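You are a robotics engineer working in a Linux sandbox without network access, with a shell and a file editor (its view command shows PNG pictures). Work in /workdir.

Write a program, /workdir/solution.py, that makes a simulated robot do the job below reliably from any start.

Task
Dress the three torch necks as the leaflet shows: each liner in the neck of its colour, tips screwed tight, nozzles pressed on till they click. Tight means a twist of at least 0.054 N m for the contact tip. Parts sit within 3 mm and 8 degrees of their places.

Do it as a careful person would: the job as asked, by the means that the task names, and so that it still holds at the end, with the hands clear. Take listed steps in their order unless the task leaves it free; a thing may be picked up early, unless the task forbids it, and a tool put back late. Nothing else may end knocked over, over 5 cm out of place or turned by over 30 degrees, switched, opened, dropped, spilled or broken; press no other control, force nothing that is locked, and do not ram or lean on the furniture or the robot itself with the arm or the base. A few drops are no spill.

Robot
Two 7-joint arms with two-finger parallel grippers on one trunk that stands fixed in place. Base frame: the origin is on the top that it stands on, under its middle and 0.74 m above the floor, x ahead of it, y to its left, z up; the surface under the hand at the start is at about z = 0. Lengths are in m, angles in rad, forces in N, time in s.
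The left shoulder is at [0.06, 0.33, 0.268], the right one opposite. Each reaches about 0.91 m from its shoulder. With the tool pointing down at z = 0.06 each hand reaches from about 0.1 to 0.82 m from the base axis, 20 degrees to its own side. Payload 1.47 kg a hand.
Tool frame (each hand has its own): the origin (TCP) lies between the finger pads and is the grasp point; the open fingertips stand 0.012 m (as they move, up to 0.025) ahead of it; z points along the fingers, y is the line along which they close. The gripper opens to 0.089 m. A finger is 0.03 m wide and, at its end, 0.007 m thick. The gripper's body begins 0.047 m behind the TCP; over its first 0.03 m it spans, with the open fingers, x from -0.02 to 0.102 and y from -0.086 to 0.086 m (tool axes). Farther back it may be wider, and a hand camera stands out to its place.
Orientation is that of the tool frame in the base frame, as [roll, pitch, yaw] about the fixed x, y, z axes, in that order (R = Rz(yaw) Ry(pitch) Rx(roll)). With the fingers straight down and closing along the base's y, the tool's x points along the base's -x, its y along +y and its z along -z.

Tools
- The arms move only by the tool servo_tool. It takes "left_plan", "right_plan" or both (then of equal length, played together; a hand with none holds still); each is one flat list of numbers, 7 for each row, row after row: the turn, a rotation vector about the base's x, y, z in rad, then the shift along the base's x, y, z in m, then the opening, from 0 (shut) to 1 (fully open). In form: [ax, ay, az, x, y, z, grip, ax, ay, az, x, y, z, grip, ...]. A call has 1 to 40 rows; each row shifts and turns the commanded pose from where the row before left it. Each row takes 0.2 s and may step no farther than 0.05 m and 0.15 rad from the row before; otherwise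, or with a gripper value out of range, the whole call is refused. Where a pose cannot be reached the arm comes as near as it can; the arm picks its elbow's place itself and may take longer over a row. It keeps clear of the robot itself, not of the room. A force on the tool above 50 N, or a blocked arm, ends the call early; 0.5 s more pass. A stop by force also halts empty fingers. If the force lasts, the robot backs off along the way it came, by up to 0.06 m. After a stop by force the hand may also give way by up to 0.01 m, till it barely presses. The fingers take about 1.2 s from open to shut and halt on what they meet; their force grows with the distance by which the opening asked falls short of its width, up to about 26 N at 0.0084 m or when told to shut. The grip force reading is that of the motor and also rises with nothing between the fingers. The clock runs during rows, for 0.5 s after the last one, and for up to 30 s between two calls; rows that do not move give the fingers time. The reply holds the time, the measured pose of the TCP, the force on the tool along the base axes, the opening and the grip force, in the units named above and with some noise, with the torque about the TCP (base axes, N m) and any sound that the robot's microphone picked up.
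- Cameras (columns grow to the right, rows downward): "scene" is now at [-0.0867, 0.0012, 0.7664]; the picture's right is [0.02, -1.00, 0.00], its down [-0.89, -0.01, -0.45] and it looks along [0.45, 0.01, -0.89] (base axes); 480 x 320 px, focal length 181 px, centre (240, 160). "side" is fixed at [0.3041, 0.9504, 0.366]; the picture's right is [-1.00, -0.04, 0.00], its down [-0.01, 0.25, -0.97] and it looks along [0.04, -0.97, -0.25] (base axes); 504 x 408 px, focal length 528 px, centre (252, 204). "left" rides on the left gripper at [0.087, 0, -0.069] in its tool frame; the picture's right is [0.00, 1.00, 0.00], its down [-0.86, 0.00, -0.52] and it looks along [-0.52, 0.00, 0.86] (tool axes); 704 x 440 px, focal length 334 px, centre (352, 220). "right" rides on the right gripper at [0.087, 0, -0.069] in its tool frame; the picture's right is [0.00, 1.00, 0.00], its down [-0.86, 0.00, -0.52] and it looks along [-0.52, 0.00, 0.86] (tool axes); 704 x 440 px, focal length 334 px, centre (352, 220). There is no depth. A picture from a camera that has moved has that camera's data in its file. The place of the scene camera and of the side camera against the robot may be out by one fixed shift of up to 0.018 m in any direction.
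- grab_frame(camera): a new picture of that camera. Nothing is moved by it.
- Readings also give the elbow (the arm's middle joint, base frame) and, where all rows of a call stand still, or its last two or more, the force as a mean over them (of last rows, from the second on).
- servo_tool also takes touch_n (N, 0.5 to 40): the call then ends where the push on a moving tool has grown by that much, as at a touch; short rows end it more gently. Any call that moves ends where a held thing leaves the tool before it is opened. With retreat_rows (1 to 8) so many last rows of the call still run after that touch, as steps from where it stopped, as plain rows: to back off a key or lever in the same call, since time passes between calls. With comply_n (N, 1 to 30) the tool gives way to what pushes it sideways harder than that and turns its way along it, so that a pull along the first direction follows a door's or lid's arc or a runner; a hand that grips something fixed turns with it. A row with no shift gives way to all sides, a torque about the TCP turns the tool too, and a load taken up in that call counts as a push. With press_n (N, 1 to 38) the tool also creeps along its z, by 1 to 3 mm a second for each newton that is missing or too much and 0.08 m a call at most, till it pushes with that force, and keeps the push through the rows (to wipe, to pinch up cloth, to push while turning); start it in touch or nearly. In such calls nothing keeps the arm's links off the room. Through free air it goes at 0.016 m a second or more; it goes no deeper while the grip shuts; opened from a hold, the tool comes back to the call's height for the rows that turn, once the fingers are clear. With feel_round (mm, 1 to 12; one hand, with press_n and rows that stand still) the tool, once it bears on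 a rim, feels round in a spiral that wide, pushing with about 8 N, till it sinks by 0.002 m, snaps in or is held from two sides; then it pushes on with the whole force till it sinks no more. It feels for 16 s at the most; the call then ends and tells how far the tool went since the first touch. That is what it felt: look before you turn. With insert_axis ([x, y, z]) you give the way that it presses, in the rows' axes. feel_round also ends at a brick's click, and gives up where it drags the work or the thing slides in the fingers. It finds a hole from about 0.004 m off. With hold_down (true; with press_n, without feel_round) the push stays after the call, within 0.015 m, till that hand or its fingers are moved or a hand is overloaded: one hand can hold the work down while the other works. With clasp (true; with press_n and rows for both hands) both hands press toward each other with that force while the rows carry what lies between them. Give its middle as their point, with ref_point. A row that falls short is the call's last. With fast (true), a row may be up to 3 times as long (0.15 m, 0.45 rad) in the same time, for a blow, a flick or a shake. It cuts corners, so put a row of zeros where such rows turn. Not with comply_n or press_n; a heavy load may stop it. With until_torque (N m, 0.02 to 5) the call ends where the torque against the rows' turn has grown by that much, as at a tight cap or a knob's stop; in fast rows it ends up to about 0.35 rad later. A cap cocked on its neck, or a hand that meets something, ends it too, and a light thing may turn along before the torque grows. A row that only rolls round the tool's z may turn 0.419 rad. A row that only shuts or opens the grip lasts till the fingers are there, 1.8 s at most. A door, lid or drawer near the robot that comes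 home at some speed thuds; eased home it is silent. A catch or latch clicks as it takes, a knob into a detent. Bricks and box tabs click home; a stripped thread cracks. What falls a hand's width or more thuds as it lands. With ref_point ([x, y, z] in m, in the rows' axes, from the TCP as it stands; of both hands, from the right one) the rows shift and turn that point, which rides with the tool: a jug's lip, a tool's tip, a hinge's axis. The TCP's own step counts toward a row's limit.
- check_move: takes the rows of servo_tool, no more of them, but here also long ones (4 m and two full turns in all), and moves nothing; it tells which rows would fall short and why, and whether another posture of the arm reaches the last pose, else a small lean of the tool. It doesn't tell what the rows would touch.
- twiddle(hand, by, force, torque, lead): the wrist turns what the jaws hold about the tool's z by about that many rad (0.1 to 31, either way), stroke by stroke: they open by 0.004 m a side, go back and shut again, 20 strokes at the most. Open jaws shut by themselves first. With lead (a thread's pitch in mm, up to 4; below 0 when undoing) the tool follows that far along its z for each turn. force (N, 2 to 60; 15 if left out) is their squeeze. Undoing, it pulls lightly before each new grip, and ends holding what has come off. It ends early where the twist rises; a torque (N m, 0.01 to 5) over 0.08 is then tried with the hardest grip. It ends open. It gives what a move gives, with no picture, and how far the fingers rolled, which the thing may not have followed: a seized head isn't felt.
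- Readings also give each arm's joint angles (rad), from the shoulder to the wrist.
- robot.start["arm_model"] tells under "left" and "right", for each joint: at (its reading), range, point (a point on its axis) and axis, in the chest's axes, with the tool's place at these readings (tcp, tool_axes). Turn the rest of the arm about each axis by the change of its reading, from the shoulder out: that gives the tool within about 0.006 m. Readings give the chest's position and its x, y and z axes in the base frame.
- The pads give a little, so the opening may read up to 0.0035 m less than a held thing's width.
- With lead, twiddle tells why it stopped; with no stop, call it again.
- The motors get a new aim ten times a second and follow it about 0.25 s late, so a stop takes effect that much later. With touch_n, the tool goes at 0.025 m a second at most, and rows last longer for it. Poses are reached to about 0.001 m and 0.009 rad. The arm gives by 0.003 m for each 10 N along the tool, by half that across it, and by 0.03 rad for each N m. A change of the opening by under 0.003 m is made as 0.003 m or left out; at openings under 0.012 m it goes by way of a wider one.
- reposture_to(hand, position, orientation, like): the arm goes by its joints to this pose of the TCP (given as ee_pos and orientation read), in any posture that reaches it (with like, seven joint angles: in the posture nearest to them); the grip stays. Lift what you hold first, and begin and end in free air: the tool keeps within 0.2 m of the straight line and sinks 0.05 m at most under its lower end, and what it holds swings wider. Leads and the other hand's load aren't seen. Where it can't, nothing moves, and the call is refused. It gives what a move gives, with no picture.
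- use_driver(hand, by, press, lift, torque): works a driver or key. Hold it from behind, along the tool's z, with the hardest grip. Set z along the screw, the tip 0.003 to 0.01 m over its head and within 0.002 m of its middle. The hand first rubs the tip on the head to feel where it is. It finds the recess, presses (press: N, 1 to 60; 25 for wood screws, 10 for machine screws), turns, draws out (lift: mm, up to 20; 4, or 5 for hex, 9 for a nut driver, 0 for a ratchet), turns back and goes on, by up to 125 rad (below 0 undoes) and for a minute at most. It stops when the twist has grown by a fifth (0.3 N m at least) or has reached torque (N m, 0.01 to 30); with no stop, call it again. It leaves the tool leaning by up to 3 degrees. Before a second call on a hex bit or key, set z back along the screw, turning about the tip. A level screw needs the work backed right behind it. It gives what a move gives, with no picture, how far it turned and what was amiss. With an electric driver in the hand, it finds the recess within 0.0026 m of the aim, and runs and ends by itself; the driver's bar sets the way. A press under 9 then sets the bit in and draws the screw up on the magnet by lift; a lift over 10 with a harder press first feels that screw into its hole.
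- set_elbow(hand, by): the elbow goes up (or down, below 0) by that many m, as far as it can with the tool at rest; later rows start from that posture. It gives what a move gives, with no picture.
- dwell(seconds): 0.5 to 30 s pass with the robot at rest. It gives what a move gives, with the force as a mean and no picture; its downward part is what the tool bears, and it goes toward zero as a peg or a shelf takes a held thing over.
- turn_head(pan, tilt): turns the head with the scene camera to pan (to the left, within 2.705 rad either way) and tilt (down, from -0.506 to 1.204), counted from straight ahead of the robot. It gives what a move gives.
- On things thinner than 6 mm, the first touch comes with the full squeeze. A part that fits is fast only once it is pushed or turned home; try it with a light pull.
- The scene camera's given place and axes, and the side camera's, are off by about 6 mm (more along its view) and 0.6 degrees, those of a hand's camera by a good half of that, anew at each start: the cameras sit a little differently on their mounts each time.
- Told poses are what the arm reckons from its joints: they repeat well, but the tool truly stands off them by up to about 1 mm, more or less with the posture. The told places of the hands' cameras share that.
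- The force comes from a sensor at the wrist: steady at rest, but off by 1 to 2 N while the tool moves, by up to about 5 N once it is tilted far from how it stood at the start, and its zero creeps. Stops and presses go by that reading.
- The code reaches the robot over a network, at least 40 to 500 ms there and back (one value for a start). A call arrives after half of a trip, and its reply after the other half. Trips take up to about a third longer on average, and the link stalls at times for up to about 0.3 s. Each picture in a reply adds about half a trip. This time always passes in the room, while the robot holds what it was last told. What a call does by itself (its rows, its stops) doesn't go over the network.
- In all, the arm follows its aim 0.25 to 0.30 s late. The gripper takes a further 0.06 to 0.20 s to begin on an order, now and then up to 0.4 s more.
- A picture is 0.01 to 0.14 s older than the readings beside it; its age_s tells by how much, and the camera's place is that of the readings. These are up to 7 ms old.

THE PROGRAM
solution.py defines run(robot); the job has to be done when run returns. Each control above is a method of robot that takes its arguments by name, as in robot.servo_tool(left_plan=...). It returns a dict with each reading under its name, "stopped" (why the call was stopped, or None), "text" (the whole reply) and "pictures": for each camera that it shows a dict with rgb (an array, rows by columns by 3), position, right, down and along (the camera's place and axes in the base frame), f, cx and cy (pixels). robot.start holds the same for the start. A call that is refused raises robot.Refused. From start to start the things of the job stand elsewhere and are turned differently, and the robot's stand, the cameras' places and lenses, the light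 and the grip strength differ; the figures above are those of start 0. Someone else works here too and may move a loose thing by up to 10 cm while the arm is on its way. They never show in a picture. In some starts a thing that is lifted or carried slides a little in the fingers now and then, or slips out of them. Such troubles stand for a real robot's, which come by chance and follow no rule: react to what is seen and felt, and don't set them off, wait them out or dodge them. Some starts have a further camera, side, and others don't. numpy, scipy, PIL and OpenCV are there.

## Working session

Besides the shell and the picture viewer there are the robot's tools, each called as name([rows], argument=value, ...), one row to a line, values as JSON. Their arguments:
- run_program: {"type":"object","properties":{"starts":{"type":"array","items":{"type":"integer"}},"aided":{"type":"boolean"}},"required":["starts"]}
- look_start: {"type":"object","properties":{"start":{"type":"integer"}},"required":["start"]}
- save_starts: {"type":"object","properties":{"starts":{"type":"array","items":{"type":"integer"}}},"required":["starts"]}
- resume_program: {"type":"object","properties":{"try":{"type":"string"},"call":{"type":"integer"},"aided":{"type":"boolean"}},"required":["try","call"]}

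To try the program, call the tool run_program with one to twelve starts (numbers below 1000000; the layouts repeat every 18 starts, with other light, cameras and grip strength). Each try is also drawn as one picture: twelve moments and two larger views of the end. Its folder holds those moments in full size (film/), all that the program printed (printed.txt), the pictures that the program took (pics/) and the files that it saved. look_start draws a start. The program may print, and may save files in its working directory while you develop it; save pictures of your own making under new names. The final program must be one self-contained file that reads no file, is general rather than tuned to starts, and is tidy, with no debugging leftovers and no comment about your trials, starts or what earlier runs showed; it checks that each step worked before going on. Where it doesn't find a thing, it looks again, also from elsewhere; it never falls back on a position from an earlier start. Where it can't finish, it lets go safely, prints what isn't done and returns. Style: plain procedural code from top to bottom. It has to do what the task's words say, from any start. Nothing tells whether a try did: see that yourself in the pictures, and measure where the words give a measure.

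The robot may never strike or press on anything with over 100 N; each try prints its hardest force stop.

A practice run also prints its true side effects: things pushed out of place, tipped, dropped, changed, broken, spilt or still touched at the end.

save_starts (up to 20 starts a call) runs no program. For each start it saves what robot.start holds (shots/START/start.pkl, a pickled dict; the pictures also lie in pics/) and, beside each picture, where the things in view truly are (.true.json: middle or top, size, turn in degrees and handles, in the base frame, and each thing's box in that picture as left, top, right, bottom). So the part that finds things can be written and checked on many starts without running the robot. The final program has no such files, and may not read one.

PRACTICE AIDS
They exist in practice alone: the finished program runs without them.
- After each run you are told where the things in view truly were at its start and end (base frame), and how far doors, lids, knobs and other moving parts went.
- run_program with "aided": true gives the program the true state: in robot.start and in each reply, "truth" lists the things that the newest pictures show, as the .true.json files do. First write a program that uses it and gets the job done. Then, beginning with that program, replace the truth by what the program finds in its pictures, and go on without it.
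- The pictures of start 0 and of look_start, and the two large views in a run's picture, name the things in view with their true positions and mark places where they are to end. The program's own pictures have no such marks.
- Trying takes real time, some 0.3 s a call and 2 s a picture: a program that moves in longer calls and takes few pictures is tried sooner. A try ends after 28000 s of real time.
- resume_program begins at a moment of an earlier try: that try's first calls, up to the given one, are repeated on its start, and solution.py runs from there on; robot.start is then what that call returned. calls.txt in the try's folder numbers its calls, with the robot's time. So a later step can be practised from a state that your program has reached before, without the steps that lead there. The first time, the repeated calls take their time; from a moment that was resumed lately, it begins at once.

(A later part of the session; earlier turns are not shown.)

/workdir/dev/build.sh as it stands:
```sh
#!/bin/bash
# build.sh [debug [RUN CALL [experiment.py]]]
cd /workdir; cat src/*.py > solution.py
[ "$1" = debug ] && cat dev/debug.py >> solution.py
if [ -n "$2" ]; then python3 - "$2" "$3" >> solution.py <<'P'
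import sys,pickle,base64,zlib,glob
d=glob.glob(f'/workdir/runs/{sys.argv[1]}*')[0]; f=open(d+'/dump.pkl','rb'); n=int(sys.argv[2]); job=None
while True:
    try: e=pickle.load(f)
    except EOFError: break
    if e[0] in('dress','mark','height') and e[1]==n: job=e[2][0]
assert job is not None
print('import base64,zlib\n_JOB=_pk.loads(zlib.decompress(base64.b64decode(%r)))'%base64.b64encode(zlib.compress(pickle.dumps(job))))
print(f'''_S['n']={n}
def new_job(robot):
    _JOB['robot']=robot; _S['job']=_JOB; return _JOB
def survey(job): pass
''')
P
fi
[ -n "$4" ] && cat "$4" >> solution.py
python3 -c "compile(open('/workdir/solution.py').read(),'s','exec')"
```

```bash
cd /workdir && cat src/40_vision.py src/45_colours.py; sed -n 1,59p src/50_room.py
```

```text
# ---------------------------------------------------------------- pictures and edges

CAMERA = pose(turn(-0.54314 * Y) @ turn(np.pi / 2 * Z), [0.08665, 0, -0.0697])


def make_view(picture, ahead, width):
    """A hand camera's picture with the tool's pose, where the camera is told to stand so far `ahead` of CAMERA."""
    axes = turn(rotvec(np.array([picture["right"], picture["down"], picture["along"]]).T))
    camera = pose(axes, picture["position"] - ahead * axes[:, 2])
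    rgb = cv2.GaussianBlur(np.asarray(picture["rgb"], np.float32) / 255, (0, 0), 0.6)
    return {"rgb": rgb, "tool": camera @ inverse(CAMERA), "camera": camera, "width": width, "f": picture["f"],
            "centre": np.array([picture["cx"], picture["cy"]]) - 0.5,
            "depth": np.full(rgb.shape[:2], 9, np.float32)}


def eye(view):
    return view["camera"][:3, 3]


def project(view, points):
    q = apply(inverse(view["camera"]), points)
    return q[..., :2] / np.maximum(q[..., 2:], 1e-3) * view["f"] + view["centre"]


def rays(view, uv):
    flat = (np.asarray(uv) - view["centre"]) / view["f"]
    return unit(np.concatenate([flat, np.ones_like(flat[..., :1])], -1) @ view["camera"][:3, :3].T)


def on_level(view, uv, height):
    """Where the lines of sight through these pixels meet a level plane."""
    along = rays(view, uv)
    return eye(view) + along * (height - eye(view)[2]) / np.minimum(along[..., 2:], -1e-3)


def in_picture(view, uv, border=3):
    return ((uv > border) & (uv < 2 * view["centre"] - border)).all(-1)


def sample(image, uv, how=cv2.INTER_LINEAR):
    flat = np.clip(uv, -9, 9999).astype(np.float32).reshape(-1, 2)
    maps = np.resize(flat, (len(flat) // 256 + 1, 256, 2))
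    values = cv2.remap(image, maps, None, how, borderMode=cv2.BORDER_REPLICATE)
    return values.reshape(-1, *image.shape[2:])[:len(flat)].reshape(np.shape(uv)[:-1] + image.shape[2:])


def depth_picture(view, boxes, balls=()):
    """For each pixel, how far away the nearest of these things is."""
    rows, columns = view["rgb"].shape[:2]
    pixels = grid(np.arange(1, rows, 2) - 0.5, np.arange(1, columns, 2) - 0.5)[..., ::-1]
    directions = rays(view, pixels)
    depth = np.full(pixels.shape[:2], np.inf, np.float32)
    for T, half in boxes:
        uv = project(view, apply(T, grid(*[[-1, 1]] * 3).reshape(-1, 3) * half)) / 2
        low, high = np.clip([uv.min(0) - 1, uv.max(0) + 2], 0, 9999).astype(int)
        patch = np.s_[low[1]:high[1], low[0]:high[0]]
        depth[patch] = np.minimum(depth[patch], box_hits(eye(view), directions[patch], T, half))
    for centre, size in balls:
        depth = np.minimum(depth, ball_hits(eye(view), directions, centre, size))
    depth = cv2.erode(np.minimum(depth, 9).astype(np.float32), np.ones((3, 3), np.uint8))
    return cv2.resize(depth, (columns, rows), interpolation=cv2.INTER_NEAREST)


def in_sight(view, points):
    """Which points lie in the picture and are hidden by nothing known."""
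    uv = project(view, points)
    return in_picture(view, uv) & (norm(points - eye(view)) < sample(view["depth"], uv, cv2.INTER_NEAREST) + 2 * MM)


def image_edges(view, points, tangents):
    """Pixels of edge points, and the directions across the edges there."""
    uv = project(view, points)
    along = unit(project(view, points + tangents * 1e-4) - uv)
    return uv, along[..., ::-1] * [1, -1]


def find_edges(view, uv, normals, reach):
    """How far along each normal the likeliest edge lies, and how strong it is."""
    steps = np.arange(-reach - 1, reach + 1.01, 0.5)
    line = uv[:, None] + steps[None, :, None] * normals[:, None]
    along = (normals[:, ::-1] * [1, -1])[:, None]
    values = sum(sample(view["rgb"], line + k * along, cv2.INTER_CUBIC) for k in (-1, 0, 1)) / 3
    slope = norm(values[:, 2:] - values[:, :-2])
    steps = steps[1:-1]
    peak = (slope[:, 1:-1] >= slope[:, :-2]) & (slope[:, 1:-1] >= slope[:, 2:])
    merit = peak * np.sqrt(slope[:, 1:-1]) * np.exp(-0.7 * (steps[1:-1] / reach) ** 2)
    best = merit.argmax(1) + 1
    a, b, c = (slope[np.arange(len(uv)), best + k] for k in (-1, 0, 1))
    return steps[best] + 0.5 * np.clip(0.5 * (a - c) / (a - 2 * b + c - 1e-9), -1, 1), b * (merit.max(1) > 0)


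def fit_edges(items, spread, reaches):
    """Adjust unknowns, expected near zero within `spread`, till the items' edges lie on those in the pictures.

    An item is a view, a function that gives its edges for a pose, and a function that gives its pose for the
    unknowns. Returns the unknowns and, for each item, the share of its edges that were found.
    """
    spread = np.array(spread, float)
    x = np.zeros(len(spread))
    for reach in reaches:
        slopes, offsets, weights, counts = [np.zeros((0, len(x)))], [[]], [[]], []
        for view, edges, place in items:
            T = place(x * spread)
            points, tangents = edges(view, T)
            counts.append(len(points))
            if len(points):
                uv, normals = image_edges(view, apply(T, points), tangents @ T[:3, :3].T)
                offset, strength = find_edges(view, uv, normals, reach)
                moved = [project(view, apply(place((x + 0.01 * d) * spread), points)) for d in np.eye(len(x))]
                slopes.append(((np.array(moved) - uv) * normals).sum(-1).T / 0.01)
                offsets.append(offset)
                weights.append(np.clip(strength / 0.04 - 0.3, 0, 1))
        J, offset, weight = np.vstack(slopes), np.concatenate(offsets), np.concatenate(weights)
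        step = np.zeros(len(x))
        for _ in range(6):
            w = weight / (1 + ((offset - J @ step) / (0.2 + 0.25 * reach)) ** 2) ** 2
            step = np.linalg.solve(J.T @ (w[:, None] * J) + np.eye(len(x)), J.T @ (w * offset) - x)
        x += step
    found = np.split(weight * (np.abs(offset - J @ step) < 0.9), np.cumsum(counts)[:-1])
    return x * spread, [share.sum() / max(len(share), 12) for share in found]


def finger_edges(view, _):
    """Straight edges of the two fingers that the hand's own camera sees against the room."""
    lines = [((16, 7, -16.9), (16, 7, -5.4), 16), ((16, 2.8, -2.93), (16, 5.8, -2.93), 5),
             ((9, 0, -1.97), (-9, 0, -1.97), 16), ((-14.15, 0, -8), (-14.15, 0, -30), 16)]
    if view["width"] < 0.06:
        lines += [((7.9, 13, -11.9), (7.9, 11.5, -11.9), 5), ((7.9, 14, -13.9), (7.9, 14, -25.9), 16)]
    tip = [0, view["width"] / 2, finger_end(view["width"])]
    points = np.vstack([np.linspace(a, b, n) for a, b, n in lines]) * MM + tip
    tangents = np.vstack([np.tile(unit(np.subtract(b, a)), (n, 1)) for a, b, n in lines])
    return np.vstack([points, points * [1, -1, 1]]), np.vstack([tangents, tangents * [1, -1, 1]])


def camera_mount(views):
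    """Where the camera truly sits on its hand, from the fingers' edges in views taken with the told mount."""
    def mount(x):
        return CAMERA @ pose(turn(x[3:]), x[:3])

    def contrast(x):
        total = 0
        for view in views:
            T = view["camera"] @ inverse(mount(x))
            points, tangents = finger_edges(view, T)
            uv, normals = image_edges(view, apply(T, points), tangents @ T[:3, :3].T)
            inner, outer = np.sort([sample(view["rgb"], uv + k * normals).max(-1) for k in (-3, 3)], axis=0)
            total += np.clip(np.log((outer + 0.02) / (inner + 0.02)), 0, 0.7).mean()
        return total

    shifts = np.arange(-8, 8.1, 1.6) * MM
    first = max((np.array([a, b, c, 0, 0, 0]) for a in shifts for b in shifts for c in shifts[1::2]), key=contrast)
    items = [(view, finger_edges, lambda x, view=view: view["camera"] @ inverse(mount(first + x))) for view in views]
    x, found = fit_edges(items, [0.01] * 3 + [0.01] * 3, (5, 4, 3, 2, 1.5, 1.5))
    return mount(first + x), np.mean(found)


# ---------------------------------------------------------------- colours

# Ranges of lightness, red over blue and green over both, as logarithms of the ratio to the table's colour.
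COLOURS = {
    "table": ((-0.7, 0.6), (-0.1, 0.1), (-0.08, 0.08)),
    "black": ((-9, -0.6), (-0.3, 0.5), (-0.2, 0.15)),
    "dark": ((-9, -0.6), (-0.3, 1.0), (-0.4, 0.15)),
    "plain": ((-9, 9), (0.13, 0.6), (-0.16, 0.1)),
    "paper": ((-0.35, 9), (0.16, 0.52), (-0.13, 0.07)),
    "copper": ((-1.2, 9), (0.55, 1.5), (-0.2, 0.06)),
    "warm": ((-9, 9), (0.82, 9), (-9, 9)),
    "wood": ((-0.6, 9), (0.55, 1.0), (-0.1, 0.09)),
    "red": ((-9, 9), (0.5, 9), (-9, -0.19)),
    "yellow": ((-9, 9), (0.6, 9), (0.17, 9)),
    "blue": ((-9, 9), (-9, -0.15), (-0.3, 0.2)),
}
PAINT = {"blue liner": "blue", "red liner": "red", "yellow liner": "yellow",
         "ring": "black", "diffuser": "plain", "tip": "copper", "nozzle": "plain"}


def table_tint(views):
    """The table's colour as this camera shows it."""
    points = grid(np.arange(0.05, 0.5, 0.01), np.arange(-0.45, 0.45, 0.01), [0.0]).reshape(-1, 3)
    colours = [sample(view["rgb"], project(view, points))[in_sight(view, points)] for view in views]
    return np.log(np.median(np.vstack(colours), axis=0) + 0.02)


def likeness(view, colour):
    """For each pixel, from 0 to 1, how well it fits the named colour."""
    if "tones" not in view:
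        r, g, b = cv2.split(np.log(view["rgb"] + 0.02) - view["tint"].astype(np.float32))
        light, warm, green = (r + g + b) / 3, r - b, g - (r + b) / 2
        table = (np.hypot(warm, green) < 0.06) & (np.abs(light) < 0.5)
        view["tones"] = [light - (np.median(light[table]) if table.mean() > 0.05 else 0), warm, green]
    if colour not in view:
        view[colour] = np.ones_like(view["tones"][0])
        for tone, (low, high), soft in zip(view["tones"], COLOURS[colour], (0.12, 0.05, 0.03)):
            view[colour] *= ramp(tone, low - soft, low + soft) * ramp(tone, high + soft, high - soft)
    return view[colour]


def colour_at(views, colour, points):
    """How well the points fit the colour in the views that show them."""
    total, count = 0, 0
    for view in views:
        seen = in_sight(view, points)
        total = total + seen * sample(likeness(view, colour), project(view, points))
        count = count + seen
    return total / (count + 0.5)


def grain(view):
    """For each pixel, the direction across the edge there, as cosine and sine of twice its angle."""
    if "grain" not in view:
        image = cv2.GaussianBlur(np.sqrt(view["rgb"]), (0, 0), 0.5)
        dx, dy = (cv2.Sobel(image, cv2.CV_32F, *order, scale=1 / 8) for order in ((1, 0), (0, 1)))
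        xx, yy, xy = ((a * b).sum(-1) for a, b in ((dx, dx), (dy, dy), (dx, dy)))
        view["grain"] = cv2.GaussianBlur(np.dstack([xx - yy, 2 * xy]) / (xx + yy + 0.018 ** 2)[..., None], (0, 0), 0.7)
    return view["grain"]


# ---------------------------------------------------------------- the fixture, the block and the leaflet

NECK_COLOURS = ("blue", "red", "yellow")
COLLAR_TOP, STUD_TOP, NECK_PITCH, BLOCK_TOP, BLOCK_FLOOR = 0.092, 0.127, 0.085, 0.022, 0.004
LEAFLET_HALF, LEAFLET_SLANT, LEAFLET_LEAN = 0.21, 0.306, 0.524
PLAN_STEP = 0.003


def table_plan(height):
    return grid(np.arange(-0.05, 0.75, PLAN_STEP), np.arange(-0.6, 0.6, PLAN_STEP), [height])[:, :, 0]


def solid_edges(kind, others=(), above=-np.inf):
    """The edge function of a round solid from some height up, for fit_edges; others, as (kind, pose), may hide it."""
    def edges(view, T):
        points, tangents, seen, _ = contour(kind, apply(inverse(T), eye(view))[None], 1.5 * MM)
        keep = seen[0] & (points[0, :, 2] > above) & in_sight(view, apply(T, points[0]))
        for name, U in [(kind, T), *others]:
            keep &= ~inside_solid(name, apply(inverse(U) @ T, points), apply(inverse(U), eye(view))[None])[0]
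        return points[0, keep], tangents[0, keep]
    return edges


def collar_spots(views, colour):
    """The places where a collar of this colour may stand, each with its likelihood."""
    plan = table_plan(COLLAR_TOP - 0.007)
    top, low = (colour_at(views, colour, plan + k * Z) for k in (0.003, -0.003))
    fit = cv2.blur(top * low, (7, 7))
    fit -= cv2.blur(fit, (21, 21))
    peak = (fit == cv2.dilate(fit, np.ones((15, 15)))) & (fit > 0.05)
    return list(zip(plan[peak] * [1, 1, 0], fit[peak]))


def fit_row(views, spots):
    """The feet of the row of necks whose edges best match the pictures, sought from several places near the spots."""
    axis = np.linalg.svd(spots - spots.mean(0))[2][0]
    arms = np.outer(np.round((spots - spots.mean(0)) @ axis / NECK_PITCH), axis * NECK_PITCH)
    fits = []
    for centre in spots.mean(0) + np.vstack([np.zeros(3), 3 * MM * heading(np.arange(6) * np.pi / 3)]):
        items = [(view, solid_edges(kind), lambda x, arm=arm: pose(p=centre + x[:3] + turn(x[3] * Z) @ arm))
                 for view, kind, arm in product(views, ("collar", "stem"), arms)]
        x, found = fit_edges(items, [4 * MM, 4 * MM, 1 * MM, 0.04], (4, 3, 2, 1.5))
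        fits.append((sum(found), centre + x[:3] * [1, 1, 0] + arms @ turn(x[3] * Z).T))
    return max(fits, key=lambda fit: fit[0])[1]


def find_necks(views):
    """The foot of each neck's axis on the table, by the colour of its collar; None unless they make a row."""
    rows = []
    for (a, fit_a), (b, fit_b), (c, fit_c) in product(*(collar_spots(views, colour) for colour in NECK_COLOURS)):
        gaps = np.sort(norm(np.array([a - b, b - c, c - a])))
        if np.abs(gaps - np.array([1, 1, 2]) * NECK_PITCH).max() < 9 * MM:
            rows.append((fit_a + fit_b + fit_c, np.array([a, b, c])))
    return dict(zip(NECK_COLOURS, fit_row(views, max(rows, key=lambda row: row[0])[1]))) if rows else None


def fixture_boxes(views, necks):
```

```bash
cd /workdir && cat src/55_parts.py; dev/build.sh; python3 dev/unused.py | grep -v ":[ab]$"; awk 'length>120' solution.py; grep -n "truth\|open(\|pickle" solution.py
```

```text
# ---------------------------------------------------------------- finding the loose parts

SURE = 0.45


def as_row(kind, T):
    """A pose as the row that the searches work on: the part's middle, then its axis."""
    return np.concatenate([middle(kind, T), T[:3, 2]])


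def as_pose(kind, row):
    return pose(frame(row[3:]), row[:3] - unit(row[3:]) * length(kind) / 2)


def mirror_fit(view, feet, axes):
    """How well the view shows the room's light on plated nozzles where they mirror upward, and the table elsewhere."""
    heights = np.linspace(0.03, 0.97, 12) * length("nozzle")
    radii = np.interp(heights, *profile("nozzle").T)
    sight = unit(eye(view) - feet - axes * length("nozzle") / 2)
    aside = unit(np.cross(axes, sight))
    sines = np.linspace(-0.93, 0.93, 12)[:, None]
    normals = sines * aside[:, None] + np.sqrt(1 - sines ** 2) * np.cross(aside, axes)[:, None]
    upward = 2 * (normals * sight[:, None]).sum(-1) * normals[..., 2] - sight[:, 2:]
    points = (feet[:, None] + heights[:, None] * axes[:, None])[:, :, None] + radii[:, None, None] * normals[:, None]
    weights = np.clip(5 * upward, -1, 1)[:, None] * in_sight(view, points)
    plain = sample(likeness(view, "plain"), project(view, points))
    return (weights * plain).mean((1, 2)) / 0.6 - (np.maximum(weights, 0) * (1 - plain)).mean((1, 2))


def mouth_fit(view, feet, axes):
    """How well the view shows the dark mouth of standing nozzles, which mirror the table everywhere else."""
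    tops, around = (feet + length("nozzle") * axes)[:, None], heading(np.arange(8) * np.pi / 4)
    within, beyond = (sample(likeness(view, "dark"), project(view, tops + size * around)).mean(1)
                      for size in (4 * MM, 10 * MM))
    centre = sample(likeness(view, "dark"), project(view, tops[:, 0]))
    return 0.8 * (within * centre - beyond) * ramp(axes[:, 2], 0.9, 1)


def outline_fit(view, kind, rows, on_table=True, covers=()):
    """How well the part's edges, its colour and the table around it fit the view, for each row; 1 at best.

    `covers` are solids, as (kind, pose), that may hide some of it.
    """
    axes = frame(rows[:, 3:])
    feet = rows[:, :3] - axes[..., 2] * length(kind) / 2
    spacing = np.clip(4 * norm(rows[0, :3] - eye(view)) / view["f"], 2 * MM, 3.5 * MM)
    points, tangents, seen, bounding = contour(kind, np.einsum("ni,nij->nj", eye(view) - feet, axes), spacing)
    points, tangents = feet[:, None] + points @ axes.transpose(0, 2, 1), tangents @ axes.transpose(0, 2, 1)
    uv, normals = image_edges(view, points, tangents)
    for name, T in covers:
        seen = seen & ~inside_solid(name, apply(inverse(T), points), apply(inverse(T), eye(view))[None])
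    shown = seen & in_sight(view, points)

    def mean(values, weights):
        least = (0.25 if not on_table else 0.6 if "liner" in kind else 0.85) * (weights * seen).sum(1)
        return (values * weights * shown).sum(1) / np.maximum((weights * shown).sum(1), least + 1e-6)

    doubled = np.stack([normals[..., 0] ** 2 - normals[..., 1] ** 2, 2 * normals[..., 0] * normals[..., 1]], -1)
    edges = mean((sample(grain(view), uv) * doubled).sum(-1), np.where(bounding, 1, 0.5))
    if not on_table and kind in ("ring", "diffuser", "nozzle"):
        return edges
    inward = project(view, rows[:, :3])[:, None] - uv
    normals *= np.sign((normals * inward).sum(-1, keepdims=True))
    own, beyond = likeness(view, "warm" if kind == "tip" and not on_table else PAINT[kind]), uv - 2.5 * normals
    outer = sample(own, beyond)
    if on_table:
        bare = sample(view["depth"], beyond, cv2.INTER_NEAREST) > 8
        outer = np.where(bare, 1 - sample(likeness(view, "table"), beyond), outer)
    if kind == "nozzle":
        sheen = mirror_fit(view, feet, axes[..., 2]) + mouth_fit(view, feet, axes[..., 2])
        return (edges + sheen - mean(outer, bounding)) / 1.7
    inner = (sample(own, uv + 1.5 * normals) + sample(own, uv + 0.4 * inward)) / 2
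    return (edges + mean(inner - outer, bounding)) / 2


def joint_fit(views, kind, rows, on_table=True, covers=()):
    return np.mean([outline_fit(view, kind, rows, on_table, covers) for view in views], axis=0)


def rests(kind):
    """The ways a part usually comes to rest: the height of its middle, and its axis' rise."""
    standing = (length(kind) / 2 + BLOCK_FLOOR * ("liner" in kind), 1)
    return [standing] * (kind != "nozzle") + [(radius(kind), 0)]


def nearest_rest(kind, T):
    """How a part that is let go in this pose is likely to lie."""
    height, rise = min(rests(kind), key=lambda rest: abs(rest[1] - abs(T[2, 2])))
    axis = Z if rise else heading(np.arctan2(T[1, 2], T[0, 2]))
    return as_pose(kind, np.concatenate([middle(kind, T)[:2], [height], axis]))


def best_rest(view, kind, uv):
    """The resting pose near this pixel that fits the view best, as a row, and its fit."""
    def score(rows):
        return outline_fit(view, kind, rows)

    found = []
    for height, rise in rests(kind):
        centre = on_level(view, uv, height)
        reach = 0.12 * length(kind) + 1.5 * MM
        axes = [rise * Z] if rise else heading(np.arange(0, 2 * np.pi, 0.2))
        spread = np.array([reach, reach, 0, 0, 0, 0] if rise else [reach, reach, 0, 0.15, 0.15, 0])
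        starts = [np.concatenate([centre, axis]) for axis in axes]
        row, fit = climb(score, starts, spread, 4, 30 if rise else 48)
        if kind in ("tip", "nozzle") and not rise:
            row, fit = fittest(climb(score, [row * [1, 1, 1, k, k, k]], spread / 3, 3, 30) for k in (1, -1))
        found.append((row, fit))
    return fittest(found)


def blobs(view, kind, colour, covered):
    """The middles of the patches of this colour and of the part's size that nothing known explains."""
    mask = (likeness(view, colour) > 0.5) & ~covered
    mask = cv2.morphologyEx(mask.astype(np.uint8), cv2.MORPH_CLOSE, np.ones((3, 3)))
    _, _, stats, centres = cv2.connectedComponentsWithStats(mask)
    for area, uv in zip(stats[1:, cv2.CC_STAT_AREA], centres[1:]):
        place = on_level(view, uv, radius(kind))
        away = norm(place - eye(view))
        size = area * (away / view["f"]) ** 2 / radius(kind) ** 2
        well_seen = away < 0.7 and eye(view)[2] > 0.4 * away and in_picture(view, uv, 12)
        if well_seen and 0.8 < size < 6 + 6 * length(kind) / radius(kind):
            yield uv


def sift(views, kind, ledges):
    """The resting pose on the tops of these boxes that fits all the views best: its fit and the pose."""
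    def score(rows):
        return joint_fit(views, kind, rows)

    rows = []
    for (T, half), (height, rise) in product(ledges, rests(kind)["liner" in kind:]):
        places = grid(*(np.arange(-size, size, 2.5 * MM if rise else 4 * MM) for size in half[:2]), [half[2] + height])
        axes = [Z] if rise else heading(np.arange(0, np.pi * (1 + (kind in ("tip", "nozzle"))), 0.2))
        rows += [np.concatenate(pair) for pair in product(apply(T, places.reshape(-1, 3)), axes)]
    rows = np.array(rows)
    fits = np.concatenate([score(batch) for batch in np.array_split(rows, len(rows) // 2000 + 1)])
    shift, swivel = np.array([2 * MM, 2 * MM, 0, 0, 0, 0]), np.array([0, 0, 0, 0.1, 0.1, 0])
    leaders = rows[np.argsort(-fits)[:12]]
    row, fit = fittest(climb(score, [row], shift + swivel * (1 - row[5]), 4, 40) for row in leaders)
    return fit, as_pose(kind, row)


def follow(views, kind, T):
    """The part near where it was known to be, if need be end for end: its fit and its pose."""
    swivel = 0.05 * (abs(T[2, 2]) < 0.95)
    spread = np.array([2 * MM, 2 * MM, 0, swivel, swivel, 0])
    signs = (1, -1) if swivel and kind in ("tip", "nozzle") else (1,)
    starts = [as_row(kind, T) * [1, 1, 1, k, k, k] for k in signs]
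    row, fit = fittest(climb(lambda rows: joint_fit(views, kind, rows), [start], spread, 5, 40) for start in starts)
    return fit, kind, as_pose(kind, row)


def detect_parts(view, block, plate, known):
    """The parts that one view shows, as (fit, kind, pose), the best first; `known` are those to be expected."""
    clutter = view["depth"] < 8
    on_block = depth_picture(view, [block] if block else []) <= view["depth"]
    found = [follow([view], kind, T) for kind, T in known if in_picture(view, project(view, middle(kind, T)))]
    for kind in PAINT:
        for uv in blobs(view, kind, PAINT[kind], clutter & ~on_block if "liner" in kind else clutter):
            row, fit = best_rest(view, kind, uv)
            found.append((fit, kind, as_pose(kind, row)))
    kept = []
    for fit, kind, T in sorted(found, key=lambda entry: -entry[0]):
        taken = any(overlap(kind, T, name, U) or (kind == name and "liner" in kind) for _, name, U in kept)
        # The plate's bluish edge would pass for a liner.
        at_plate = T[2, 3] < 6 * MM and point_gaps(middle(kind, T) * [1, 1, 0], [plate])[0] < 4 * MM
        if fit > 0.2 and not taken and not (at_plate and kind == "blue liner"):
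            kept.append((fit, kind, T))
    return kept


def standing_nozzles(view):
    """The dark spots that may be the mouths of standing nozzles, as (fit, kind, pose)."""
    pixels = grid(*map(np.arange, view["depth"].shape))[..., ::-1]
    hidden = view["depth"] < norm(on_level(view, pixels, length("nozzle")) - eye(view)) + 5 * MM
    feet = [on_level(view, uv, length("nozzle")) * [1, 1, 0] for uv in blobs(view, "diffuser", "dark", hidden)]
    return [follow([view], "nozzle", pose(p=foot)) for foot in feet if mouth_fit(view, foot[None], Z[None])[0] > 0.5]


def free_fit(views, kind, T):
    """The pose near this one, leaning any way, that fits the views best, and its fit."""
    def score(rows):
        rise = np.abs(unit(rows[:, 3:])[:, 2])
        lowest = rows[:, 2] - rise * length(kind) / 2 - np.sqrt(1 - rise ** 2) * radius(kind)
        return joint_fit(views, kind, rows) - ramp(lowest, -1 * MM, -8 * MM)

    sight = unit(eye(views[0]) - middle(kind, T))
    axes = [np.cos(rise) * heading(angle) + np.sin(rise) * Z
            for rise in (-0.4, 0, 0.4, 0.8, 1.3) for angle in np.arange(0, 6.2, 0.35)]
    starts = [np.concatenate([middle(kind, T) + k * sight, axis])
              for k in np.arange(-0.024, 0.04, 0.004) for axis in axes]
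    row, fit = climb(score, starts + [as_row(kind, T)], np.array([3 * MM] * 3 + [0.15] * 3), 7, 200)
    return as_pose(kind, row * ([1, 1, 1] + [-1 if row[5] < 0 and kind not in ("tip", "nozzle") else 1] * 3)), fit


def overlap(kind, T, other_kind, U):
    """Whether two parts in these poses would take up the same room."""
    return min(point_gaps(middle(kind, T), [part_box(other_kind, U)])[0],
               point_gaps(middle(other_kind, U), [part_box(kind, T)])[0]) < 1 * MM
unused global run
```

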